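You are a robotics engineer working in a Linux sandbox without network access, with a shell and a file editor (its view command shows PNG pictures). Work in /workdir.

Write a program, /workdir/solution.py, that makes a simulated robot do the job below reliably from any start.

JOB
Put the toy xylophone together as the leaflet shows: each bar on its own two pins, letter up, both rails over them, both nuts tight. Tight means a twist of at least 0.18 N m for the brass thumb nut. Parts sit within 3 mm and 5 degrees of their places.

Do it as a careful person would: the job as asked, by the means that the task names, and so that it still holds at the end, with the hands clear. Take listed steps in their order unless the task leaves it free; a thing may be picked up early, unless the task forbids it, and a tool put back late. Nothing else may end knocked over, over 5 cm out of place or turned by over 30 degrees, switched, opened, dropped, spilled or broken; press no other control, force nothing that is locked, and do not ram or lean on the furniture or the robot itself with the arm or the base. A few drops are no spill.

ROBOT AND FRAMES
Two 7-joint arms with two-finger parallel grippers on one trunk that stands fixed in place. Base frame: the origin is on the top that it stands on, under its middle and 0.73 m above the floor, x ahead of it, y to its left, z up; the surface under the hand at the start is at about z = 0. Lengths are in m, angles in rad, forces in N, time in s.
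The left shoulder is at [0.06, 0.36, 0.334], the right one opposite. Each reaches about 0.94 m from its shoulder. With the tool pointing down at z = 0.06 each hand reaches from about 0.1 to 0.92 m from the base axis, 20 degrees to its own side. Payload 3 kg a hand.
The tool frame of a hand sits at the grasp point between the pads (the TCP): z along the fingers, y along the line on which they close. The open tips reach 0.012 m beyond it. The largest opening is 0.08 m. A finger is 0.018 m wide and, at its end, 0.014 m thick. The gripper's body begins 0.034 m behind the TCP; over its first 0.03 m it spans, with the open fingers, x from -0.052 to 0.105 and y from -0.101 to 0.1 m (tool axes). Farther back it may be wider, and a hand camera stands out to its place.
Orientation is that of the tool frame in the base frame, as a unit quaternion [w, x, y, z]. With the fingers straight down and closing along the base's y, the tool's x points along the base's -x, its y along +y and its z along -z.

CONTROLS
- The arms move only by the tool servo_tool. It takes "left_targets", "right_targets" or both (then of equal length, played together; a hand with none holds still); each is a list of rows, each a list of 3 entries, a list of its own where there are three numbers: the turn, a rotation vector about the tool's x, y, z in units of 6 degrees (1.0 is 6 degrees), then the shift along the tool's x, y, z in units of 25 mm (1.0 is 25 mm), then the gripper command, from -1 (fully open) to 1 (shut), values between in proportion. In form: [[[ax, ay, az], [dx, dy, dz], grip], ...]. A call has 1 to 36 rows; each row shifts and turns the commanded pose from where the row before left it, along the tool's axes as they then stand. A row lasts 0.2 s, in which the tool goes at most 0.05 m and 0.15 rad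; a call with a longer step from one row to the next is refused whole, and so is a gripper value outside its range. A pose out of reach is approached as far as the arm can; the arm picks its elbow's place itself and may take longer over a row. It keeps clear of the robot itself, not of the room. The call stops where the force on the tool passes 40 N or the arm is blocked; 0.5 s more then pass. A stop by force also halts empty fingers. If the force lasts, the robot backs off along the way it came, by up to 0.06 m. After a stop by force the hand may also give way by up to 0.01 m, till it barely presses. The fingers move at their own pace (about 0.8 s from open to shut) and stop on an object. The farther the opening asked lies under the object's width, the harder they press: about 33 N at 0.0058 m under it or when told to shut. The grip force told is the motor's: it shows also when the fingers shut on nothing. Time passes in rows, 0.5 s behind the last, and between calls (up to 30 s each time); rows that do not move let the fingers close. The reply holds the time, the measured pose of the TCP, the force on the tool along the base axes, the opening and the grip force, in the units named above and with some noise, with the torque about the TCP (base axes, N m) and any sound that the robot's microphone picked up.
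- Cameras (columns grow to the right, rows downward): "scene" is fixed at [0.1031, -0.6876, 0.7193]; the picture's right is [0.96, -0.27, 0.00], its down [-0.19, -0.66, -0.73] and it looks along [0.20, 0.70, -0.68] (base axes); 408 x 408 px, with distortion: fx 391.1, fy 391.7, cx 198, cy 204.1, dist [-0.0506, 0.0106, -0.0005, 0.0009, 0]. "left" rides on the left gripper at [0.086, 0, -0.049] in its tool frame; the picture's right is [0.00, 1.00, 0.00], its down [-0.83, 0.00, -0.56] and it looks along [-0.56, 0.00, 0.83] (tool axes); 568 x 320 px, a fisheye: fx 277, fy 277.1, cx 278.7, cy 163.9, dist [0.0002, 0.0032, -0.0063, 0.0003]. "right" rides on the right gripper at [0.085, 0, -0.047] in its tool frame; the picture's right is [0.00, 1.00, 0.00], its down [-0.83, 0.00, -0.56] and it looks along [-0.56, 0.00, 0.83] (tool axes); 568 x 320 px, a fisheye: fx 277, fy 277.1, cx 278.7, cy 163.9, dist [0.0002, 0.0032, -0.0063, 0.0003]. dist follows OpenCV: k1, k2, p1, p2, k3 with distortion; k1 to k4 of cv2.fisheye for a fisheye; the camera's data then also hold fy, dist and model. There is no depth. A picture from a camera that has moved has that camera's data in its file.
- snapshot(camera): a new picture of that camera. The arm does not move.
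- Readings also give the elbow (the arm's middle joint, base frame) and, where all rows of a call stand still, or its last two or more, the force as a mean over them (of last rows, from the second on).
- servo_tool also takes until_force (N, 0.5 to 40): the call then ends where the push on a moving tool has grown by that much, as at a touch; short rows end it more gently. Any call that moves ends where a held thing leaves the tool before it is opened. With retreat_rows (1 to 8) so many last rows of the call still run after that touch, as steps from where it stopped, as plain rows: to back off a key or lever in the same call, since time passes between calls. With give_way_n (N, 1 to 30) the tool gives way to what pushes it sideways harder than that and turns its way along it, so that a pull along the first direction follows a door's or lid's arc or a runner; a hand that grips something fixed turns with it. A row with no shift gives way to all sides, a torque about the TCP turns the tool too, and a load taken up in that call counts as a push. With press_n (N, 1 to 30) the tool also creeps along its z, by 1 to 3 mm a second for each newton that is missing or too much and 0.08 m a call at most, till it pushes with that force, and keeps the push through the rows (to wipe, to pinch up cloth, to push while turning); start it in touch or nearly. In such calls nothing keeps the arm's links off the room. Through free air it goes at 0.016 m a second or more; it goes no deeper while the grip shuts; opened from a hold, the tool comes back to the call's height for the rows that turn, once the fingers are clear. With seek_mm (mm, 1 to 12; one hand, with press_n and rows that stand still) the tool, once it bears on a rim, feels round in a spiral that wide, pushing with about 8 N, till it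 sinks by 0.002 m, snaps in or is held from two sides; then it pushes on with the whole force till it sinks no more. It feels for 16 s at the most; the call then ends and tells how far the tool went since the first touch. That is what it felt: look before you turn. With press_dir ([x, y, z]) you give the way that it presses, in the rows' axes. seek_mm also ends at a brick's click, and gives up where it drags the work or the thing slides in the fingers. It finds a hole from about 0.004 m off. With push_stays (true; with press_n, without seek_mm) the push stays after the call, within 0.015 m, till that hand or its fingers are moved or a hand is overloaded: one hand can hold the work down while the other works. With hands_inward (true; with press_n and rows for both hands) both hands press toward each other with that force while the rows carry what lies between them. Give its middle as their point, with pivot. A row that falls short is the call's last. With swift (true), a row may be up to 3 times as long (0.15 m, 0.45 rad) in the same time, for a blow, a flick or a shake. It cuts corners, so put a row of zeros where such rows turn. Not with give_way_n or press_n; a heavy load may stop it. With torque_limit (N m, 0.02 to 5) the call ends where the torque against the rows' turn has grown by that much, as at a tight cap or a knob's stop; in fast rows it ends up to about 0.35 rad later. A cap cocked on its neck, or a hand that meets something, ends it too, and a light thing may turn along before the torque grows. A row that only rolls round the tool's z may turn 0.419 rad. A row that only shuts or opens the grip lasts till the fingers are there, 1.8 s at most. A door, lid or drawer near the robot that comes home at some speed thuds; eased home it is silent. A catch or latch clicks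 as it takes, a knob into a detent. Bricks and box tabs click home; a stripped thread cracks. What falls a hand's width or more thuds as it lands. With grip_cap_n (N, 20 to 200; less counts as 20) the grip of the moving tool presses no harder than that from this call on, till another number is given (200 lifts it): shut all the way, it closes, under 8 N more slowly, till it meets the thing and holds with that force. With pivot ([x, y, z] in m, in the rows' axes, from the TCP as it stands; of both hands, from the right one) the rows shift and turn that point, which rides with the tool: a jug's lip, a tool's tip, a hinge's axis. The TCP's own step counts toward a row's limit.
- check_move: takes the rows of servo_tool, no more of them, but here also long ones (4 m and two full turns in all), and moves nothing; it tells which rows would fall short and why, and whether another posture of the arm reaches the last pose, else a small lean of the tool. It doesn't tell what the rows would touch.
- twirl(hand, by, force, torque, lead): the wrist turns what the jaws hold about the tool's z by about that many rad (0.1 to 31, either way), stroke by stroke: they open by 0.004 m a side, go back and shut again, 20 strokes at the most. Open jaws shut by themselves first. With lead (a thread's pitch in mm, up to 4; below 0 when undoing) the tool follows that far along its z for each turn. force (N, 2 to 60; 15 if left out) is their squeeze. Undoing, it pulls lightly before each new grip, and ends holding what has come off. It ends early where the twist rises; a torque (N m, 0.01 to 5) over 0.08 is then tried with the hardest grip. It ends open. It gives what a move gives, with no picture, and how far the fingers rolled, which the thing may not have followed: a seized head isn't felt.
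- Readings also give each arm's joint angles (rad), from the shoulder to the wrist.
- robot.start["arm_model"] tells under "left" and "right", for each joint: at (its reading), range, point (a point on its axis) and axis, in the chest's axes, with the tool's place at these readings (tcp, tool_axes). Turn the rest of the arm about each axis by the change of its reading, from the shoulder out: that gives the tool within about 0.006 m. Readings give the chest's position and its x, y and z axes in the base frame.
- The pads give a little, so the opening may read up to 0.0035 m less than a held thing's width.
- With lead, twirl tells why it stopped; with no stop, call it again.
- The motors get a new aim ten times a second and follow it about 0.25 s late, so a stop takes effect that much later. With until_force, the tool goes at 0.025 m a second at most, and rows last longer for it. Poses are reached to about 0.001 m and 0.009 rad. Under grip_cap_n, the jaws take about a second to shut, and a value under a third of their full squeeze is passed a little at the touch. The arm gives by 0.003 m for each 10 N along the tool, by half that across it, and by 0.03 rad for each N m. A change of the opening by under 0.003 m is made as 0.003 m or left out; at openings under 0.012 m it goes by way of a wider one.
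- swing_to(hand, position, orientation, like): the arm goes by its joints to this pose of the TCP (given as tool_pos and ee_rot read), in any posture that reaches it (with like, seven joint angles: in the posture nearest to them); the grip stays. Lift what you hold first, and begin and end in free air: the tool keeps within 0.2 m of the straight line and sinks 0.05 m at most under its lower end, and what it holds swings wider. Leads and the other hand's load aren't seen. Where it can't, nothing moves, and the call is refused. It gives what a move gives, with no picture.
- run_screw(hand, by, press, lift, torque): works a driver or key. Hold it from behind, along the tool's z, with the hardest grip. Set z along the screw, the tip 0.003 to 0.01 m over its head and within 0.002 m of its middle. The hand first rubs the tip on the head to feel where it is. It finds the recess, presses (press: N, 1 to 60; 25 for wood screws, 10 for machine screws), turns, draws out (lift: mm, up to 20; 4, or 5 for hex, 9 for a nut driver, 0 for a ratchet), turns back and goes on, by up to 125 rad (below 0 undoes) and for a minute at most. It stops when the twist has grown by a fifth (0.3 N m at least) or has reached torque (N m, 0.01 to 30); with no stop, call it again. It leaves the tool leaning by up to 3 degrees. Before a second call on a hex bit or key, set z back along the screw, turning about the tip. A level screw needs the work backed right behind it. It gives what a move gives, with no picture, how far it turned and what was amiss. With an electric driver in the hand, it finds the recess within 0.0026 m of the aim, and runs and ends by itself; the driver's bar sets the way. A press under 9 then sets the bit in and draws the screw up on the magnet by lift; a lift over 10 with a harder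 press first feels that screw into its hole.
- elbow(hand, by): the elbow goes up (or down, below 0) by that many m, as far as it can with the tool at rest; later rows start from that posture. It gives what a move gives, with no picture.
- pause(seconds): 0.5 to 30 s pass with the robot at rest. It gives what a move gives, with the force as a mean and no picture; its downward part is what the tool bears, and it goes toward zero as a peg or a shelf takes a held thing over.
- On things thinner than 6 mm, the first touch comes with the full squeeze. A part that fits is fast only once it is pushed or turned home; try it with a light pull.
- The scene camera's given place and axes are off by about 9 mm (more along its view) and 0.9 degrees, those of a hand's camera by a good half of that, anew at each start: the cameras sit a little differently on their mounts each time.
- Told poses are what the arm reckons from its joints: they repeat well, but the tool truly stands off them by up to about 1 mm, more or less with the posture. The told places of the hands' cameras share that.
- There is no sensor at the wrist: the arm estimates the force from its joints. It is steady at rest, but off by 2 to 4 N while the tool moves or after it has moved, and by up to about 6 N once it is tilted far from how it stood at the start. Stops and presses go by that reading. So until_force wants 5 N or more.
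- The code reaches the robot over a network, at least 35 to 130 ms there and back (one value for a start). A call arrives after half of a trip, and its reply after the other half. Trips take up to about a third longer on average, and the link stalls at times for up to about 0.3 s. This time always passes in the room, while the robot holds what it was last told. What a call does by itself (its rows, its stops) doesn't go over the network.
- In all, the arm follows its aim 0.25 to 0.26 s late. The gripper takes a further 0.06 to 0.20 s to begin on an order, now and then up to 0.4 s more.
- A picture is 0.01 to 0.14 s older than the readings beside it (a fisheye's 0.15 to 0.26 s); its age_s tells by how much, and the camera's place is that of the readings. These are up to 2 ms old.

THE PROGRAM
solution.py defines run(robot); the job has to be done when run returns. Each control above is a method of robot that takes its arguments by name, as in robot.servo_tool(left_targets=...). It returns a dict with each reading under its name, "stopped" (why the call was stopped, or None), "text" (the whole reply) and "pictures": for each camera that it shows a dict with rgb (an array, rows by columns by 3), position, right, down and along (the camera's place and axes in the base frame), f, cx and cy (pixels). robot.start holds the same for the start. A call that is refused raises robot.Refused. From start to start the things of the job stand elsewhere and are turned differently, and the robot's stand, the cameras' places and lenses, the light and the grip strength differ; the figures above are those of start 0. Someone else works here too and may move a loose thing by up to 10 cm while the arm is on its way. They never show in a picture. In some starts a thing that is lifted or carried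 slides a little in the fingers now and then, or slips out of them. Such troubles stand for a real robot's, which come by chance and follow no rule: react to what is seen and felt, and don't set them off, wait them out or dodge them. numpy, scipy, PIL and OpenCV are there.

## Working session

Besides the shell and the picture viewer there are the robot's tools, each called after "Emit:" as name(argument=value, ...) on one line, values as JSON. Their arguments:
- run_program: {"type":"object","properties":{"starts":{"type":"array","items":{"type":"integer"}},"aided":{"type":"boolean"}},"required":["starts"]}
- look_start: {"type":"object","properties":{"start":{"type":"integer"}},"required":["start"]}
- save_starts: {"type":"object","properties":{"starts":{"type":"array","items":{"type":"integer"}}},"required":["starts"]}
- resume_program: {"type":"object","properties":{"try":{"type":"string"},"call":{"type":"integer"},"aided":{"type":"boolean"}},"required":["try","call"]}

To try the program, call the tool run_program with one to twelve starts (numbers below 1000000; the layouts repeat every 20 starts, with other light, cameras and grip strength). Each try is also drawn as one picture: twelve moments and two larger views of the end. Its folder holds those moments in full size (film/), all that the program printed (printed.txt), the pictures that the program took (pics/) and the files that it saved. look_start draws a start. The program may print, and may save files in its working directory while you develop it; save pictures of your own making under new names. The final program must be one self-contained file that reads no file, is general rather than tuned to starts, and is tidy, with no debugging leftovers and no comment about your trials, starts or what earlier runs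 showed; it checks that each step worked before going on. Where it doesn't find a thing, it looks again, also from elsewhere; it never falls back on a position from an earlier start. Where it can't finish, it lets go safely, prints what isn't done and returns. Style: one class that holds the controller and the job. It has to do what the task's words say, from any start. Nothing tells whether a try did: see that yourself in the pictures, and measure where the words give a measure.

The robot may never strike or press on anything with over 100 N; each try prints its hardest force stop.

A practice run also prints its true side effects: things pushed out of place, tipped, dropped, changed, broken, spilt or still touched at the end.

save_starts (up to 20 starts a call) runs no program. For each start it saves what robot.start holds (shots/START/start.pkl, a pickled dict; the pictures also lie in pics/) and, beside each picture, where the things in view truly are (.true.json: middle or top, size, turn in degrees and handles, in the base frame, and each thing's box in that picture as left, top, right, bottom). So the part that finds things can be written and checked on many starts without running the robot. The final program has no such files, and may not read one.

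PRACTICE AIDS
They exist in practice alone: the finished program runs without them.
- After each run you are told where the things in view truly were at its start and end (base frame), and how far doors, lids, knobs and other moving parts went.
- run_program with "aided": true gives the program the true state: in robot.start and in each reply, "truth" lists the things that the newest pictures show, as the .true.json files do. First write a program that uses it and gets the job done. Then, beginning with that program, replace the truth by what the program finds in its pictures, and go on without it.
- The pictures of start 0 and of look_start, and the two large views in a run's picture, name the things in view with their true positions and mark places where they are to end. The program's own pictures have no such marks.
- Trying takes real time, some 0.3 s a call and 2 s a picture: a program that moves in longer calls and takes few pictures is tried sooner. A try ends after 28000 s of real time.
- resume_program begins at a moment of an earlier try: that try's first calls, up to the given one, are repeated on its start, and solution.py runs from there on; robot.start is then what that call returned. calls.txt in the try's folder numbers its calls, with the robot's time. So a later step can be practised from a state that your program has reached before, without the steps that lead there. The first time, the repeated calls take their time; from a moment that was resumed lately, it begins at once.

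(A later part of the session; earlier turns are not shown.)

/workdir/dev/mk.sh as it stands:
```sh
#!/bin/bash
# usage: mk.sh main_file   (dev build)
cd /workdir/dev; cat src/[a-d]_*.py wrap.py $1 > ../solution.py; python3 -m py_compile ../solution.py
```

```bash
cd /workdir/dev && wc -l src/*.py wrap.py m3.py mk.sh && cat src/a_head.py
```

```text
  453 src/a_head.py
  359 src/b_job.py
  347 src/c_job.py
   81 wrap.py
   32 m3.py
    3 mk.sh
 1275 total
"""Puts the toy xylophone together: eight tone bars, two keeper rails and two thumb nuts.

Things are found by colour and outline in the hand cameras' pictures and then measured by fitting
their shapes to the edges there. Poses are 4 x 4 matrices in the base frame, in m and rad.
"""
from itertools import product
from types import SimpleNamespace as Record

import cv2
import numpy as np
from scipy import ndimage
from scipy.optimize import minimize
from scipy.spatial.transform import Rotation

X, Y, Z = np.eye(3)
MM = 0.001
DEG = np.pi / 180
SIDES = {"left": 1, "right": -1}
TIP = 12 * MM               # the finger tips' reach beyond the TCP
HOVER = 0.115               # the TCP's height from which the hand goes down
CLEAR = 0.078               # the height above which a hand or its load is clear of the toy
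BITE = 6.5 * MM             # how far down a bar's or rail's sides the finger tips go
NUT_BITE = 10.5 * MM        # and how far down a nut's
GRAIN = 2.5 * MM            # the cells of the maps in which things are searched for
GENTLY = {"step": 0.004, "until_force": 8}
LOOKOUTS = [(0.36, 0.01), (0.33, 0.3), (0.33, -0.3), (0.2, -0.1), (0.2, 0.1), (0.46, 0.25), (0.46, -0.25),
            (0.33, 0.45), (0.33, -0.45)]

# The toy. The frame's x runs from its wide to its narrow end.
BARS = [("red", "C", 151, -119.5), ("orange", "D", 144, -86.5), ("yellow", "E", 137, -53.5),
        ("green", "F", 130, -20.5), ("teal", "G", 122, 20.5), ("blue", "A", 115, 53.5),
        ("purple", "B", 108, 86.5), ("pink", "C", 101, 119.5)]   # colour, letter, length, place
TAPER = 0.0579
FELT_TOP, PIN_TOP, POST_TOP, DOWEL_TOP, STUD_TOP = 31.0, 46.5, 47.5, 59.0, 69.0

# Each material's colours, from shaded to glossy, as (log R/G, log B/G, log brightness).
TONES = {name: np.array(ends) for name, ends in {
    "red": [(1.05, -0.06, 4.3), (0.45, -0.03, 5.1)],
    "orange": [(0.58, -0.98, 4.4), (0.36, -0.30, 5.1)],
    "yellow": [(0.18, -0.95, 4.7), (0.07, -0.38, 5.3)],
    "green": [(-0.72, -0.66, 4.1), (-0.22, -0.22, 5.3)],
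    "teal": [(-0.90, 0.03, 4.0), (-0.30, 0.00, 5.1)],
    "blue": [(-0.42, 0.58, 4.3), (-0.08, 0.26, 5.2)],
    "purple": [(0.40, 0.74, 4.1), (0.08, 0.21, 5.3)],
    "pink": [(0.53, 0.26, 4.7), (0.27, 0.16, 5.3)],
    "brass": [(0.24, -0.75, 3.1), (0.25, -1.15, 4.6)],
    "mirrored": [(0.20, -0.70, 2.9), (-0.20, -0.72, 2.9)],     # brass in which the mat shows
    "white": [(0.01, -0.07, 4.7), (0.01, -0.04, 5.4)],
    "wood": [(0.16, -0.28, 4.2), (0.21, -0.40, 5.0)],
    "board": [(0.20, -0.20, 3.5), (0.11, -0.27, 4.6)],
    "mat": [(-0.35, -0.19, 3.6), (-0.30, -0.15, 4.7)],
    "steel": [(-0.03, -0.02, 3.8), (-0.03, -0.02, 4.5)],
    "dark": [(0.00, 0.00, 2.4), (0.00, 0.00, 3.8)]}.items()}


def unit(v):
    return v / (np.linalg.norm(v, axis=-1, keepdims=True) + 1e-12)


def pose(place=(0, 0, 0), turn=(0, 0, 0)):
    """The pose with this place and this rotation vector."""
    matrix = np.eye(4)
    matrix[:3, :3], matrix[:3, 3] = Rotation.from_rotvec(turn).as_matrix(), place
    return matrix


def inverse(matrix):
    return np.linalg.inv(matrix)


def carry(matrix, points):
    return points @ matrix[:3, :3].T + matrix[:3, 3]


def turn_of(matrix):
    return Rotation.from_matrix(matrix[..., :3, :3]).as_rotvec()


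def yaw_of(matrix):
    return np.arctan2(matrix[1, 0], matrix[0, 0])


def tilt_of(matrix):
    return np.arccos(np.clip(matrix[2, 2], -1, 1))


def level(matrix, height):
    """The pose laid flat at this height."""
    return pose([*matrix[:2, 3], height], Z * yaw_of(matrix))


def raised(matrix, by):
    return pose(Z * by) @ matrix


def angle_of(matrix):
    return np.linalg.norm(turn_of(matrix))


def grid(xs, ys, zs):
    return np.stack(np.meshgrid(xs, ys, zs, indexing="ij"), -1)


AS_IT_IS = np.eye(4)
HALF_TURN = pose(turn=Z * np.pi)
DOWNWARD = pose(turn=Y * np.pi)


# ---------------------------------------------------------------- shapes

def solid(kind, stuff, centre, size, yaw=0.0, rim=0.0):
    """A box, a plate (only its top's edges show), a rod, a drum or a hole's mouth; in mm."""
    return Record(kind=kind, stuff=stuff, pose=pose(np.array(centre) * MM, Z * yaw),
                  half=np.array(size) * MM / 2, rim=rim * MM, trust=1.0)


def upright(kind, stuff, x, y, foot, top, width):
    return solid(kind, stuff, [x, y, (foot + top) / 2], [width, width, top - foot])


def mouths(places, half_height, width):
    """The upper and lower mouths of holes that go through a part."""
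    both = [solid("mouth", "dark", [x, 0, half_height], [width, width, 0]) for x in places * 2]
    for mouth in both[len(places):]:
        mouth.pose = pose(turn=X * np.pi) @ mouth.pose
    return both


def beam_y(x):
    return 34.8 - TAPER * x


def thing(name, kind, solids, looks, height, **more):
    """Something to be found. Its pose is None till then; height is where its top is expected."""
    return Record(name=name, kind=kind, solids=solids, looks=looks, height=height * MM,
                  pose=None, done=False, **more)


def make_frame():
    solids = [solid("box", "wood", [x, 0, 8], [31, length, 12], rim=2)
              for x, length in ((-135.3, 160), (135.3, 120))]
    for side in (-1, 1):
        middle, yaw = side * beam_y(0), -side * np.arctan(TAPER)
        solids += [solid("box", "wood", [0, middle, 21], [312, 17.7, 14], yaw, rim=2),
                   solid("plate", "white", [0, middle, FELT_TOP - 1.2], [268, 12, 2.4], yaw),
                   upright("rod", "steel", 0, middle, FELT_TOP, POST_TOP, 10.6),
                   upright("rod", "steel", 0, middle, POST_TOP, STUD_TOP, 6)]
        solids += [upright("rod", "steel", x, side * beam_y(x), FELT_TOP, PIN_TOP - 1.5, 4.2)
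                   for *_, x in BARS]
        for x in (-145.7, 145.7):
            solids += [upright("rod", "wood", x, side * beam_y(x), 28, POST_TOP, 12.7),
                       upright("rod", "wood", x, side * beam_y(x), POST_TOP, DOWEL_TOP - 3, 6)]
    return thing("frame", "frame", solids, {"wood", "white"}, 28)


def make_bar(colour, letter, length, x):
    solids = [solid("box", colour, [0, 0, 0], [length, 24, 9], rim=0.7)]
    solids += mouths([-beam_y(x), beam_y(x)], 4.5, 5.7)
    seat = pose(np.array([x, 0, FELT_TOP + 4.5]) * MM, Z * np.pi / 2)
    return thing(colour + " bar", "bar", solids, {colour}, 25, seat=seat, entry=PIN_TOP - FELT_TOP,
                 letter=letter)


def make_rail(side):
    solids = [solid("plate", "white", [0, 0, 0], [310, 16, 9])] + mouths([-146, 0, 146], 4.5, 7.3)
    seat = pose(np.array([0, side * beam_y(0), POST_TOP + 4.5]) * MM, Z * -side * np.arctan(TAPER))
    return thing("keeper rail", "rail", solids, {"white", "steel"}, 25, seat=seat, entry=STUD_TOP - POST_TOP)


def make_nut(side):
    solids = [upright("drum", "brass", 0, 0, -2.8, 9, 25.2), upright("drum", "brass", 0, 0, -9, -2.8, 12)]
    seat = pose(np.array([0, side * beam_y(0), POST_TOP + 18]) * MM)
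    return thing("thumb nut", "nut", solids + mouths([0], 9, 6.3), {"brass", "mirrored", "yellow"}, 18,
                 seat=seat, entry=STUD_TOP - POST_TOP - 9)


def make_leaflet():
    """The leaflet, found by its lower margin. Its x points away from the robot, the way the sheet leans."""
    sheet = solid("box", "white", [97, 0, 132], [14, 464, 328])
    sheet.pose = sheet.pose @ pose(turn=Y * 36 * DEG)
    margin = solid("plate", "white", [12, 0, 0], [24, 442, 0])
    return thing("leaflet", "leaflet", [margin], {"white", "steel"}, 0, sheet=sheet)


def finger_solids(opening):
    reach = opening / MM / 2
    return [solid("box", "dark", [0, side * (reach + out), z], size) for side in (-1, 1)
            for out, z, size in ((8.5, 1, [22, 20, 26]), (20, -27, [30, 40, 36]))]


def top_grip(part, along=0.0):
    """The tool's pose, in the part's axes, in which it holds the upright part from above."""
    return pose([along, 0, 9 * MM + TIP - NUT_BITE if part.kind == "nut" else 4.5 * MM + TIP - BITE]) @ DOWNWARD


def hand_points(opening):
    """Points on the finger tips' ends and on the underside of the gripper's body, in the tool's axes."""
    across = opening / 2 + np.linspace(0, 14 * MM, 6)
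    tips = grid(np.linspace(-9, 9, 7) * MM, np.r_[-across, across], TIP)
    body = grid(np.linspace(-0.052, 0.03, 12), np.linspace(-0.1, 0.1, 28), -0.034)
    camera = grid(np.linspace(0.036, 0.105, 10), np.linspace(-0.03, 0.03, 9), -0.034)
    return tips.reshape(-1, 3), np.vstack([body.reshape(-1, 3), camera.reshape(-1, 3)])


def lowest_point(solids):
    """The height of the lowest point of some boxes and drums."""
    drops = [s.half[0] * np.hypot(*s.pose[2, :2]) + s.half[2] * abs(s.pose[2, 2]) if s.kind == "drum"
             else np.abs(s.pose[2, :3]) @ s.half for s in solids]
    return min(s.pose[2, 3] - drop for s, drop in zip(solids, drops))


def placed(solids, matrix, **changes):
    return [Record(**{**vars(s), "pose": matrix @ s.pose, **changes}) for s in solids]


def outline(shape, eye):
    """Points on a solid's outline as seen from the eye, with tangents and outward normals."""
    eye, half, pieces, lines = carry(inverse(shape.pose), eye), shape.half, [], []
    if shape.kind in ("rod", "drum"):
        slant = np.arccos(min(1.0, half[0] / (np.hypot(*eye[:2]) + 1e-9)))
        for angle in np.arctan2(eye[1], eye[0]) + np.array([-slant, slant]):
            normal = np.array([np.cos(angle), np.sin(angle), 0])
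            lines.append((normal * half[0], 2, normal))
    if shape.kind in ("drum", "mouth"):
        angles = np.linspace(0, 2 * np.pi, 48 if half[0] > 8 * MM else 20, endpoint=False)
        out = np.stack([np.cos(angles), np.sin(angles), 0 * angles], 1)
        for end in (1, -1) if shape.kind == "drum" else (1,):
            ring = out * half[0] + Z * end * half[2]
            if shape.kind == "mouth":
                shown, normals = unit(eye - ring)[:, 2] > 0.3, out
            else:
                shown = (end * eye[2] > half[2]) != (np.sum((eye - ring) * out, 1) > 0)
                normals = unit(out + Z * end)
            pieces.append((ring[shown], np.cross(Z, out)[shown], normals[shown]))
    if shape.kind in ("box", "plate"):
        for axis, first, second in [(a, s, t) for a in range(3) for s in (-1, 1) for t in (-1, 1)]:
            corner = np.roll([0.0, first, second], axis)
            edge = corner * (half - shape.rim)
            if shape.kind == "plate":
                if corner[2] * eye[2] > 0:
                    lines.append((edge, axis, corner * (1 - Z)))
            elif np.sum(corner * (eye - edge) > 0) == 1:
                normal = unit(np.cross(eye - edge, np.eye(3)[axis]))
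                normal *= np.sign(normal @ corner)
                lines.append((edge + shape.rim * normal, axis, normal))
    for middle, axis, normal in lines:
        length, tangent = half[axis] - shape.rim - 1.5 * MM, np.eye(3)[axis]
        if length > 0:
            count = int(length / (1.5 * MM if length > 0.03 else 0.75 * MM)) + 1
            points = middle + np.linspace(-length, length, count)[:, None] * tangent
            pieces.append((points, np.tile(tangent, (count, 1)), np.tile(normal, (count, 1))))
    points, tangents, normals = np.concatenate([np.zeros((3, 0, 3)), *map(np.array, pieces)], 1)
    axes = shape.pose[:3, :3].T
    return carry(shape.pose, points), tangents @ axes, normals @ axes


def ray_entries(eye, points, solids):
    """Where the rays from the eye (0) through the points (1) enter each solid; inf for a miss."""
    poses, half = np.array([s.pose for s in solids]), np.array([s.half for s in solids])[:, None]
    start = (eye - poses[:, None, :3, 3]) @ poses[:, :3, :3]
    way = (points - eye) @ poses[:, :3, :3] + 1e-12
    first, last = np.sort([(-half - start) / way, (half - start) / way], 0)
    first, last = first.max(2), last.min(2)
    rods = np.array([s.kind in ("rod", "drum") for s in solids])
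    start, way = start[rods, :, :2], way[rods, :, :2]
    speed = np.sum(way ** 2, 2)
    nearest = -np.sum(start * way, 2) / speed
    inside = nearest ** 2 - (np.sum(start ** 2, 2) - half[rods, :, 0] ** 2) / speed
    inside = np.sqrt(np.maximum(inside, 0))
    first[rods] = np.maximum(first[rods], nearest - inside)
    last[rods] = np.minimum(last[rods], nearest + inside)
    return np.where((first < last) & (last > 0), first, np.inf)


# ---------------------------------------------------------------- pictures

def pixels(lens, points):
    """The fisheye's pixels of points given in the camera's axes."""
    radius = np.hypot(points[..., 0], points[..., 1]) + 1e-12
    angle = np.arctan2(radius, points[..., 2])
    scale = angle * np.polyval([*lens["dist"][::-1], 1], angle ** 2) / radius
    return points[..., :2] * scale[..., None] * [lens["f"], lens["fy"]] + [lens["cx"], lens["cy"]]


def in_picture(lens, spots):
    size = np.array(lens["rgb"].shape[1::-1])
    within = np.all((spots > 3) & (spots < size - 4), -1)
    return within & (np.linalg.norm(spots - size / 2, axis=-1) < size[0] / 2)


def colours_at(lens, spots):
    spots = spots.astype(np.float32)
    return cv2.remap(lens["rgb"].astype(np.float32), spots, None, cv2.INTER_CUBIC).clip(0)


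def tone_of(rgb):
    red, green, blue = np.moveaxis(np.log(rgb + 8), -1, 0)
    return np.stack([red - green, blue - green, (red + green + blue) / 3], -1)


def likeness(rgb, stuffs):
    """How likely it is that each pixel shows one of these materials."""
    spread = np.array([0.065, 0.075, 0.35])
    tone, odds = tone_of(rgb) / spread, {}
    for name, (shaded, glossy) in TONES.items():
        off, span = tone - shaded / spread, (glossy - shaded) / spread
        off -= np.clip(off @ span / (span @ span), 0, 1)[..., None] * span
        odds[name] = np.exp(-0.5 * np.sum(off ** 2, -1))
    return sum(odds[name] for name in stuffs) / (sum(odds.values()) + 1e-3)


def contrast(stuff, behind):
    """The weights that turn a step in tone into 1 for this material's edge in front of that one."""
    if stuff == "dark":
        return -Z
    back = TONES[behind].mean(0) if behind else np.array([0, -0.2, 4.2])
    step = TONES[stuff].mean(0) - back
    weights = step * [1, 1, 0.15]
    return weights / (weights @ step + 1e-3)


def find_edges(lens, spots, normals, contrasts, reach):
    """The offset along each normal of the likeliest edge within reach, and its strength."""
    steps = np.arange(-reach - 3, reach + 4)
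    strip = spots[:, None] + steps[:, None] * normals[:, None]
    sideways = (normals[:, ::-1] * [1, -1])[:, None]
    rgb = sum(colours_at(lens, strip + k * sideways) for k in (-1, 0, 1)) / 3
    slope, tone = np.linalg.norm(rgb[:, 2:] - rgb[:, :-2], axis=2), tone_of(rgb)
    fitting = np.clip(2.5 * np.einsum("nsk,nk->ns", tone[:, 1:-5] - tone[:, 5:-1], contrasts), 0, 1)
    before, here, after = slope[:, 1:-3], slope[:, 2:-2], slope[:, 3:-1]
    score = ((here >= before) & (here > after)) * fitting * here / (here + 15)
    score *= np.exp(-0.5 * (steps[3:-3] / (0.7 * reach)) ** 2)
    offsets = steps[3:-3] + 0.5 * (before - after) / np.minimum(before - 2 * here + after, -1e-6)
    best = np.arange(len(spots)), score.argmax(1)
    return np.where(score[best] > 0.12, offsets[best], 0), np.where(score[best] > 0.12, score[best], 0)


def attitudes(part, cloud):
    """Poses that the part may have if it fills this cloud of points."""
    middle, half = cloud.mean(0), part.solids[0].half[0]
    if part.kind == "nut":
        return [pose(middle - 2 * MM * Z, Z * yaw * DEG) @ pose(turn=Y * tilt * DEG) @ pose(-2.5 * MM * Z)
                for tilt, yaw in [(0, 0), (180, 0), *product((41, 90), range(0, 360, 30))]]
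    core = cloud
    for _ in range(4):
        middle = core.mean(0)
        axis = np.linalg.svd(core - middle, full_matrices=False)[2][0]
        apart = np.linalg.norm(np.cross(cloud - middle, axis), axis=1)
        core = cloud[apart <= np.percentile(apart, 70)]
    first, last = np.percentile((core - middle) @ axis, (0.5, 99.5))
    along = pose(middle, Z * np.arctan2(axis[1], axis[0])) @ pose(turn=-Y * np.arcsin(axis[2]))
    return [along @ pose(X * shift, X * roll * DEG) for shift in ((first + last) / 2, first + half, last - half)
            for roll in (0, 30, -30, 60, -60, 90)]


def glyph(letter):
    """The letter as it is printed on a bar, at four pixels to the mm."""
    sheet = cv2.putText(np.zeros((120, 120), np.uint8), letter, (20, 95), cv2.FONT_HERSHEY_SIMPLEX, 3, 255, 12)
    left, top, width, height = cv2.boundingRect(sheet)
    sheet = cv2.resize(sheet[top:top + height, left:left + width], (44, 51), interpolation=cv2.INTER_AREA)
    return np.pad(sheet, 5).astype(np.float32)


def footprint(solids, yaw):
    """A filter that answers to the solids' shape from above, less a margin round it."""
    corners = np.array([[-1, -1, 0], [1, -1, 0], [1, 1, 0], [-1, 1, 0]])
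    angles = np.arange(12) * np.pi / 6
    circle = np.stack([np.cos(angles), np.sin(angles), 0 * angles], 1)
    shapes = [carry(pose(turn=Z * yaw) @ s.pose, (circle if s.kind == "drum" else corners) * s.half)
              [:, 1::-1] / GRAIN for s in solids if s.kind in ("box", "plate", "drum")]
    middle = np.abs(np.vstack(shapes)).max(0).astype(int) + 6
    mask = np.zeros(2 * middle[::-1] + 1, np.uint8)
    for shape in shapes:
        cv2.fillConvexPoly(mask, np.round((shape + middle) * 16).astype(np.int32), 1, shift=4)
    margin = cv2.dilate(mask, cv2.getStructuringElement(cv2.MORPH_ELLIPSE, (9, 9))) - mask
    return (mask / mask.sum() - margin / margin.sum()).astype(np.float32)


# ---------------------------------------------------------------- arms

def make_arm(model, chest):
    tool = np.eye(4)
    tool[:3, :3] = Rotation.from_matrix(np.transpose(model["tool_axes"])).as_matrix()
    tool[:3, 3] = model["tcp"]
    return Record(at=np.array(model["at"]), limits=np.array(model["range"]).T, tool=chest @ tool,
                  points=carry(chest, np.array(model["point"])),
                  axes=unit(np.array(model["axis"]) @ chest[:3, :3].T))


def forward(arm, postures):
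    """The tool's pose and the joints' points and axes in each posture."""
    link, points, axes = np.tile(np.eye(4), (len(postures), 1, 1)), [], []
    for point, axis, angle in zip(arm.points, arm.axes, (postures - arm.at).T):
        points.append(link[:, :3] @ [*point, 1])
        axes.append(link[:, :3, :3] @ axis)
        link[:, :3, :3] = link[:, :3, :3] @ Rotation.from_rotvec(np.outer(angle, axis)).as_matrix()
        link[:, :3, 3] = points[-1] - link[:, :3, :3] @ point
    return link @ arm.tool, np.stack(points, 1), np.stack(axes, 1)


REST = np.array([-0.15, -0.45, 0, 2.45, 0, 1.15, -0.15])
JOINT_WEIGHTS = np.array([1, 1, 1, 1, 0.7, 0.7, 0.4])


def distance(change):
    """The size of a change of posture."""
    return np.linalg.norm(change * JOINT_WEIGHTS, axis=-1)


def jacobian(tools, points, axes):
    return np.concatenate([np.cross(axes, tools[:, None, :3, 3] - points), 0.3 * axes], 2)


def solve(arm, goal, postures):
    """Postures near the given ones that put the tool at the goal, and which of them do."""
    for _ in range(35):
        tools, points, axes = forward(arm, postures)
        miss = np.hstack([goal[:3, 3] - tools[:, :3, 3], 0.3 * turn_of(goal @ inverse(tools))])
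        rates = jacobian(tools, points, axes)
        damped = rates.transpose(0, 2, 1) @ rates + 1e-4 * np.eye(6)
        step = (rates @ np.linalg.solve(damped, miss[..., None]))[..., 0]
        step /= np.maximum(1, 2 * np.abs(step).max(1, keepdims=True))
        postures = np.clip(postures + step, arm.limits[0] + 0.04, arm.limits[1] - 0.04)
    return postures, np.linalg.norm(miss, axis=1) < 0.5 * MM


# Balls that cover an arm. Links: joint, share of the way to the next one, shift along its axis, radius.
LINK_BALLS = np.array([(1, 0, -0.07, 0.06), (1, 0, 0.07, 0.06), (1, 0.5, 0, 0.06), (1, 0.9, 0, 0.06),
                       (3, 0, -0.05, 0.06), (3, 0, 0.05, 0.06), (3, 0.3, 0, 0.08), (3, 0.62, 0, 0.07),
                       (5, 0, -0.06, 0.055), (5, 0, 0.06, 0.055)])
SHOULDER, FOREARM = slice(0, 4), slice(7, None)
# The hand: x, y and z in the tool's axes, radius.
HAND_BALLS = np.array([(0, 0, -0.2, 0.055), (0, 0, -0.13, 0.05), (-0.01, 0, -0.075, 0.042),
                       (0, -0.07, -0.07, 0.035), (0, 0.07, -0.07, 0.035), (0.082, 0, -0.062, 0.028),
                       (0, -0.04, -0.012, 0.024), (0, 0.04, -0.012, 0.024), (0, 0, -0.006, 0.018)])
NO_LOAD = np.zeros((0, 4))


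def balls(tools, points, axes, load=NO_LOAD):
    """The middles and radii of the balls round the links, the hand and, last, its load."""
    joint, share, shift = LINK_BALLS[:, 0].astype(int), LINK_BALLS[:, 1:2], LINK_BALLS[:, 2:3]
    links = points[:, joint] * (1 - share) + points[:, joint + 1] * share + axes[:, joint] * shift
    held = np.vstack([HAND_BALLS, load])
    hand = held[:, :3] @ tools[:, :3, :3].transpose(0, 2, 1) + tools[:, None, :3, 3]
    return np.concatenate([links, hand], 1), np.r_[LINK_BALLS[:, 3], held[:, 3]]


def ball_gaps(middles, radii, others, their_radii):
    """The least gap of each posture's balls to those others."""
    apart = np.linalg.norm(middles[:, :, None] - others[:, None], axis=3)
    return (apart - radii[:, None] - their_radii).min((1, 2))
```

```bash
cd /workdir/dev && cat src/b_job.py
```

```text
class Unfinished(Exception):
    """The job can't be carried on."""


class Xylophone:
    """The controller of both arms and the job that they do."""

    def __init__(self, robot):
        self.robot, self.now = robot, dict(robot.start)
        self.chance, self.refused = np.random.default_rng(0), []
        chest = pose(self.now["chest position"])
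        chest[:3, :3] = np.transpose(self.now["chest axes"])
        self.arms = {hand: make_arm(self.now["arm_model"][hand], chest) for hand in SIDES}
        self.jaws = {hand: -1.0 for hand in SIDES}
        self.load = {hand: None for hand in SIDES}
        self.mount = {hand: np.eye(4) for hand in SIDES}
        self.camera_in_tool = {hand: inverse(self.tool(hand)) @ self.told_camera(self.now["pictures"][hand])
                               for hand in SIDES}
        self.frame, self.leaflet = make_frame(), make_leaflet()
        self.bars = [make_bar(*bar) for bar in BARS]
        self.rails, self.nuts = ([make(side) for side in (-1, 1)] for make in (make_rail, make_nut))
        self.parts = self.bars + self.rails + self.nuts

    # ------------------------------------------------------------ moving

    def tool(self, hand):
        w, *vector = self.now[hand + "_ee_rot"]
        return pose(self.now[hand + "_tool_pos"], Rotation.from_quat([*vector, w]).as_rotvec())

    def posture(self, hand):
        return np.array(self.now[hand + "_joint angles"], float)

    def call(self, control, **arguments):
        """Runs a control and keeps its readings; True if nothing stopped it."""
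        reply = getattr(self.robot, control)(**arguments)
        self.now.update(reply)
        return not reply["stopped"]

    def slide(self, hand, goal, step=0.02, **feel):
        """Moves the tool straight to the goal; True if it got there."""
        start = self.tool(hand)
        way = inverse(start) @ goal
        shift, turn = way[:3, 3], turn_of(way)
        count = int(max(np.linalg.norm(shift) / step, np.linalg.norm(turn) / 0.1)) + 1
        rows = [[list(turn / count / (6 * DEG)),
                 list(shift @ pose(turn=turn * k / count)[:3, :3] / count / 0.025), self.jaws[hand]]
                for k in range(count)]
        for first in range(0, count, 36):
            if not self.call("servo_tool", **{hand + "_targets": rows[first:first + 36]}, **feel):
                return False
        miss = inverse(goal) @ self.tool(hand)
        return np.linalg.norm(miss[:3, 3]) < 4 * MM and angle_of(miss) < 2 * DEG

    def set_jaws(self, hand, opening):
        self.jaws[hand] = float(np.clip(1 - opening / 0.04, -1, 1))
        self.call("servo_tool", **{hand + "_targets": [[[0, 0, 0], [0, 0, 0], self.jaws[hand]]]})

    def rise(self, hand, height=HOVER):
        tool = self.tool(hand)
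        if tool[2, 3] < height - 5 * MM:
            self.slide(hand, raised(tool, height - tool[2, 3]), step=0.012)

    def gaps(self, hand, postures, floor):
        """Each posture's gaps to the room, its gaps to the robot itself, and its kinematics."""
        arm, other, part = self.arms[hand], self.other(hand), self.load[hand]
        load = NO_LOAD
        if part:
            along = np.linspace(-1, 1, 9)[:, None] * part.solids[0].half[0] * X
            load = np.c_[carry(part.in_hand, along), np.full(9, 0.013)]
        chain = forward(arm, postures)
        middles, radii = balls(*chain, load)
        rest, rest_radii = balls(*forward(self.arms[other], self.posture(other)[None]))
        room = [(middles[..., 2] - radii).min(1) - floor, self.leaflet_gap(middles, radii),
                ball_gaps(middles, radii, rest, rest_radii) - 0.06]
        far = middles[:, FOREARM], radii[FOREARM]
        column = arm.points[0] - np.linspace(0.05, 0.3, 6)[:, None] * Z
        mast = np.linspace(0.02, 0.4, 9)[:, None] * Z
        bulge = 0.045 * np.maximum(0, -np.sin(postures[:, 4]))      # the forearm's, toward the shoulder
        own = [ball_gaps(*far, column[None], 0.085), ball_gaps(*far, mast[None], 0.01),
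               ball_gaps(*far, middles[:, SHOULDER], radii[SHOULDER]) - bulge]
        return np.array(room), np.array(own), chain

    def leaflet_gap(self, middles, radii):
        """The leaflet leans back from its lower edge; till that is found a wide berth is kept."""
        edge, half = (pose([0.45, 0, 0]), 0.3) if self.leaflet.pose is None else (self.leaflet.pose, 0.228)
        x, y, z = np.moveaxis(carry(inverse(edge), middles), -1, 0)
        beyond = np.array([0.589 * z - 0.808 * x, np.abs(y) - half, z - 0.265])
        return (np.linalg.norm(beyond.clip(0), axis=0) + beyond.max(0).clip(None, 0) - radii).min(1)

    def risk(self, hand, postures, floor=CLEAR):
        """A cost that grows toward the room, the robot, the joints' ends and refused postures; and the hits."""
        room, own, chain = self.gaps(hand, postures, floor)
        limits = self.arms[hand].limits
        cost = (2 * np.logaddexp(0, -room / 0.006).sum(0) + 1.4 * np.logaddexp(0, -own / 0.012).sum(0)
                + 2 * np.exp(-np.minimum(postures - limits[0], limits[1] - postures) / 0.12).sum(1))
        for refused in self.refused:
            cost += np.exp(-(distance(postures - refused) / 0.4) ** 2)
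        return cost, (room.min(0) < 0) | (own.min(0) < 0), chain

    @staticmethod
    def other(hand):
        return "right" if hand == "left" else "left"

    def choices(self, hand, goals, depth=0.0, dislike=None):
        """Postures for any of the goals, best first, from which the tool can also go down by depth."""
        arm, found = self.arms[hand], []
        for index, goal in enumerate(goals):
            seeds = self.chance.uniform(*arm.limits, (600, 7))
            seeds[:100] = self.posture(hand) + self.chance.normal(0, 0.4, (100, 7)) * [1, 1, 1, 1, 1, 1, 5]
            high, good = solve(arm, goal, seeds)
            low, reached = solve(arm, raised(goal, -depth), high)
            cost = 0.15 * distance(high - self.posture(hand)) + 0.3 * distance(low - high)
            for postures, floor in ((high, CLEAR), (low, -1)):
                risk, hits, chain = self.risk(hand, postures, floor)
                cost += risk + 0.02 / (np.linalg.svd(jacobian(*chain), compute_uv=False)[:, -1] + 0.01)
                good &= reached & ~hits
            cost += 0 if dislike is None else dislike[index]
            found += [Record(cost=c, posture=q, index=index) for c, q in zip(cost[good], high[good])]
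        return sorted(found, key=lambda choice: choice.cost)

    def route(self, hand, end, shake):
        """Postures that lead clear of everything to the end, with a load kept low and level; or None."""
        start, limits, loaded = self.posture(hand), self.arms[hand].limits, bool(self.load[hand])
        legs = int(distance(end - start) / (0.45 if loaded else 0.9) + shake) + 1
        shares = np.arange(4 * legs + 1) / 4
        blend = np.clip(1 - np.abs(shares[:, None] - np.arange(legs + 1)), 0, 1)

        def with_ends(flat):
            return np.vstack([start, flat.reshape(-1, 7), end])

        def cost_and_slope(flat):
            stops = with_ends(flat)
            probes = (blend @ stops)[:, None] + np.vstack([np.zeros(7), 1e-5 * np.eye(7)])
            cost, _, (tools, _, _) = self.risk(hand, probes.reshape(-1, 7))
            if loaded:
                cost += 8 * (1 + tools[:, 2, 2]) + ((tools[:, 2, 3] - HOVER) / 0.04) ** 2
            cost, steps = cost.reshape(-1, 8) / 4, np.diff(stops, axis=0)
            slope = blend.T @ (cost[:, 1:] - cost[:, :1]) / 1e-5
            pull = 2 * steps * JOINT_WEIGHTS ** 2
            return cost[:, 0].sum() + np.sum(pull * steps), (slope[1:-1] - 2 * np.diff(pull, axis=0)).ravel()

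        flat = (np.linspace(start, end, legs + 1)[1:-1] + self.chance.normal(0, 0.3 * shake, 7)).ravel()
        if legs > 1:
            flat = minimize(cost_and_slope, flat, jac=True, method="L-BFGS-B", options={"maxiter": 80},
                            bounds=np.tile(limits.T + [0.08, -0.08], (legs - 1, 1))).x
        room = self.gaps(hand, blend @ with_ends(flat), CLEAR)[0]
        clear = np.all(room.min(1) > np.minimum(room[:, 0], 0) - 2 * MM)
        return with_ends(flat)[1:] if clear else None

    def swing(self, hand, posture, splits=2):
        """Goes by the joints to the posture, in shorter swings if a long one is refused."""
        tool = forward(self.arms[hand], posture[None])[0][0]
        x, y, z, w = Rotation.from_matrix(tool[:3, :3]).as_quat()
        try:
            return self.call("swing_to", hand=hand, position=list(tool[:3, 3]), orientation=[w, x, y, z],
                             like=list(posture))
        except self.robot.Refused:
            self.refused.append(posture)
            halves = (self.posture(hand) + posture) / 2, posture
            return splits > 0 and all(self.swing(hand, half, splits - 1) for half in halves)

    def go(self, hand, posture, tries):
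        stops = self.route(hand, posture, min(tries, 2))
        return stops is not None and all(self.swing(hand, stop) for stop in stops)

    def travel(self, hand, goals, depth=0.0, dislike=None):
        """Takes the tool through free air to the best of the goals; gives its index, or None."""
        self.rise(hand)
        self.refused = []
        for tries in range(7):
            choices = self.choices(hand, goals, depth, dislike)[:3 * tries + 1]
            if not choices or self.load[hand] and not self.holds(hand):
                break
            if self.go(hand, choices[-1].posture, tries):
                return choices[-1].index
        return None

    def park(self, hand):
        """Takes an arm out of the other one's way; False if it found no way there."""
        self.rise(hand)
        self.refused = []
        return distance(self.posture(hand) - REST) < 0.3 or any(self.go(hand, REST, tries) for tries in range(7))

    def holds(self, hand):
        return -5 * MM < self.now[hand + "_opening"] - self.load[hand].width < 3 * MM

    # ------------------------------------------------------------ seeing

    @staticmethod
    def told_camera(lens):
        axes = np.stack([lens["right"], lens["down"], lens["along"]], 1)
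        return pose(lens["position"], turn_of(axes))

    def snap(self, hand, aim=None):
        self.call("pause", seconds=0.5)
        lens = self.robot.snapshot(camera=hand)["pictures"][hand]
        return Record(hand=hand, lens=lens, told=self.told_camera(lens), tool=self.tool(hand), aim=aim,
                      fingers=placed(finger_solids(self.now[hand + "_opening"]), self.tool(hand)))

    def camera(self, view):
        return view.told @ self.mount[view.hand]

    def project(self, view, points):
        return pixels(view.lens, carry(inverse(self.camera(view)), points))

    def viewpoint(self, hand, spot, yaw, height, lean=20 * DEG):
        """The tool's pose from which its camera, this high above the spot, looks at it."""
        tool = pose(turn=Z * yaw) @ pose(turn=Y * lean) @ DOWNWARD
        camera = tool @ self.camera_in_tool[hand]
        sight = camera[:3, 2] - 0.08 * camera[:3, 1]
        tool[:3, 3] = spot + sight * height / sight[2] - camera[:3, 3]
        return tool

    def look(self, hand, spot, height, yaws=(0, 90, 180, -90), lean=20 * DEG):
        """A view of the spot from above, or None if the hand can't get there."""
        goals = [self.viewpoint(hand, spot, yaw * DEG, height, lean) for yaw in yaws]
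        return None if self.travel(hand, goals) is None else self.snap(hand, spot)

    def others(self, subject):
        """The solids of the frame, the leaflet and the parts that lie about, but for the subject's."""
        lying = [other for other in (self.frame, *self.parts) if other.pose is not None and not other.done
                 and not any(other is this for this in (subject, *self.load.values()))]
        solids = [s for other in lying for s in placed(other.solids, other.pose) if s.kind != "mouth"]
        return solids + ([] if self.leaflet.pose is None else placed([self.leaflet.sheet], self.leaflet.pose))

    def surroundings(self, subject, view):
        """The solids that may hide the subject in the view or stand behind it."""
        solids, part = view.fingers + self.others(subject), self.load[view.hand]
        if part and part is not subject:
            solids += placed([s for s in part.solids if s.kind != "mouth"], view.tool @ part.in_hand)
        return solids

    def edges(self, subject, view, reach):
        """Points of the subject's outline that the view should show, and the edges found near them."""
        eye, shapes = self.camera(view)[:3, 3], placed(subject.solids, subject.pose)
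        pieces = [outline(shape, eye) for shape in shapes]
        owner = np.repeat(np.arange(len(shapes)), [len(piece[0]) for piece in pieces])
        points, tangents, normals = (np.vstack(column) for column in zip(*pieces))
        spots = self.project(view, points)
        keep = in_picture(view.lens, spots)
        if keep.sum() < 5:
            return None
        owner, points, tangents, normals, spots = (a[keep] for a in (owner, points, tangents, normals, spots))
        solids, own = shapes + self.surroundings(subject, view), (owner, np.arange(len(owner)))
        stuffs, seen = np.array([s.stuff for s in solids]), True
        for shift in (-0.7 * MM, 0.7 * MM):
            entries = ray_entries(eye, points + shift * normals, solids)
            entries[own] = np.inf
            seen &= entries.min(0) > 0.995
        behind = np.where(np.isfinite(entries.min(0)), stuffs[entries.argmin(0)],
                          "mat" if subject is self.frame else "")
        seen &= behind != stuffs[owner]
        across = unit(self.project(view, points + 1e-4 * tangents) - spots)[:, ::-1] * [1, -1]
        across *= np.sign(np.sum(across * (self.project(view, points + 1e-4 * normals) - spots), 1))[:, None]
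        pairs = list(zip(stuffs[owner], behind))
        table = {pair: contrast(*pair) for pair in set(pairs)}
        offsets, strength = find_edges(view.lens, spots, across, np.array([table[p] for p in pairs]), reach)
        rates = np.stack([np.sum((self.project(view, points + 1e-5 * axis) - spots) * across, 1)
                          for axis in np.eye(3)], 1) / 1e-5
        trust = np.array([s.trust for s in shapes])[owner]
        return Record(points=points[seen], rates=rates[seen], offsets=offsets[seen], spots=spots[seen],
                      strength=strength[seen], trust=trust[seen])

    def fit(self, subject, views, slack, reaches, calibrate=False):
        """Moves the subject, and the camera on its mount if asked, till its outline lies on the edges.

        slack is how far it may be off: mm along and degrees about its axes. Gives the share of the
        outline that has an edge on it in the end, lengthwise or crosswise, whichever is less.
        """
        give = np.r_[np.array(slack) * np.repeat([MM, DEG], 3),
                     np.array([4, 4, 8, 8, 8, 8]) * (1e-3 if calibrate else 1e-9)]
        moved, hand = np.zeros(12), views[0].hand
        for reach in reaches:
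            found = [(view, self.edges(subject, view, reach)) for view in views]
            found = [(view, edges) for view, edges in found if edges]
            if sum(len(edges.points) for _, edges in found) < 15:
                return 0.0
            rates = np.vstack([np.hstack([self.twist_rates(subject.pose, edges),
                                          -self.twist_rates(self.camera(view), edges)])
                               for view, edges in found]) * give
            offsets, strength, trust = (np.concatenate([getattr(edges, name) for _, edges in found])
                                        for name in ("offsets", "strength", "trust"))
            step = np.zeros(12)
            for width in (1.0, 0.5, 0.25):
                weights = strength * trust / (1 + ((offsets - rates @ step) / (width * reach)) ** 2) / reach ** 2
                step = np.linalg.solve(rates.T @ (weights[:, None] * rates) + np.eye(12),
                                       rates.T @ (weights * offsets) - moved)
            moved += step
            subject.pose = subject.pose @ pose(*np.split((step * give)[:6], 2))
            if calibrate:
                self.mount[hand] = self.mount[hand] @ pose(*np.split((step * give)[6:], 2))
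        matched = (strength > 0) / (1 + ((offsets - rates @ step) / 2.5) ** 2)
        telling = trust[:, None] * unit(rates[:, :2] / give[:2]) ** 4
        return float(np.min(matched @ telling / (telling.sum(0) + 1)))

    @staticmethod
    def twist_rates(body, edges):
        """How the edges' offsets change as a body shifts along and turns about its own axes."""
        rates = edges.rates @ body[:3, :3]
        return np.hstack([rates, np.cross(carry(inverse(body), edges.points), rates)])

    def shows(self, subject, view, points):
        """How much the view looks like the subject at each point, from -0.4 up; 0 where it can't tell."""
        spots, eye = self.project(view, points), self.camera(view)[:3, 3]
        seen = in_picture(view.lens, spots)
        for shape in self.surroundings(subject, view):
            if shape.kind != "rod" and (shape.stuff in subject.looks or shape.pose[2, 3] > CLEAR):
                wider = Record(**{**vars(shape), "half": shape.half + 2 * MM})
                seen[seen] = np.isinf(ray_entries(eye, points[seen], [wider])[0])
        columns, rows = np.moveaxis(np.round(spots).astype(int) * seen[..., None], -1, 0)
        return (likeness(view.lens["rgb"].astype(float), subject.looks)[rows, columns] - 0.4) * seen

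    def map_of(self, subject, view):
        """Points all over the table at the subject's height, and how much they look like it."""
        points = grid(np.arange(0.0, 0.68, GRAIN), np.arange(-0.62, 0.66, GRAIN), subject.height)[:, :, 0]
        steep = unit(self.camera(view)[:3, 3] - points)[..., 2] > 0.42
        return points, (self.shows(subject, view, points) * steep).astype(np.float32)

    def search(self, subject, view, within=0.26):
        """Level poses near the view's aim where it shows the subject's colours and shape, best first."""
        points, shown = self.map_of(subject, view)
        first, last = {"frame": (0, 360), "leaflet": (-24, 25), "nut": (0, 1)}.get(subject.kind, (0, 180))
        yaws = np.arange(first, last, 3) * DEG
        scores = np.array([cv2.filter2D(shown, -1, footprint(subject.solids, yaw),
                                        borderType=cv2.BORDER_CONSTANT) for yaw in yaws])
        best, found = scores.max(0) * (np.linalg.norm(points - view.aim, axis=-1) < within), []
        drop = subject.height if subject is self.frame else subject.solids[0].half[2]
        while len(found) < 8 and best.max() > 0.15:
            at = np.unravel_index(best.argmax(), best.shape)
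            yaw = yaws[scores[:, at[0], at[1]].argmax()]
            found.append(Record(score=best[at], pose=pose(points[at] - Z * drop, Z * yaw)))
            best[np.linalg.norm(points - points[at], axis=-1) < 0.014] = 0
        return found

    def hull(self, part, views):
        """The points near the part's last place that all the views show in its colours."""
        reach = np.arange(-1, 1, 0.02) * (part.solids[0].half[0] + 0.035)
        points = grid(part.pose[0, 3] + reach, part.pose[1, 3] + reach, np.arange(0, CLEAR, 2 * MM))
        inside, votes = np.ones(points.shape[:3], bool), np.zeros(points.shape[:3])
        for view in views:
            shown = self.shows(part, view, points[inside])
            votes[inside] += shown > 0
            inside[inside] = shown >= 0
        inside &= votes >= 2
        lumps, _ = ndimage.label(ndimage.binary_dilation(inside, iterations=1 if part.kind == "nut" else 3))
        return points[inside & (lumps == np.bincount(lumps[inside], minlength=1).argmax())]

    def read_letter(self, bar, views):
        """Turns the bar's pose the way that its letter stands; with none to be seen, that is underneath."""
        face, sign = grid(*[np.arange(10, -10, -0.25) * MM] * 2, 4.5 * MM)[:, :, 0], glyph(bar.letter)
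        ways = [bar.pose @ over @ turn for over in (AS_IT_IS, DOWNWARD) for turn in (AS_IT_IS, HALF_TURN)]
        best, bar.pose = 0.55, max(ways, key=tilt_of)
        for way, view in product(ways, views):
            if unit(carry(inverse(way), self.camera(view)[:3, 3]))[2] > 0.3:
                paleness = np.log(colours_at(view.lens, self.project(view, carry(way, face))).min(-1) + 8)
                score = cv2.matchTemplate(paleness, sign, cv2.TM_CCOEFF_NORMED).max()
                if score > best:
                    best, bar.pose = score, way
```

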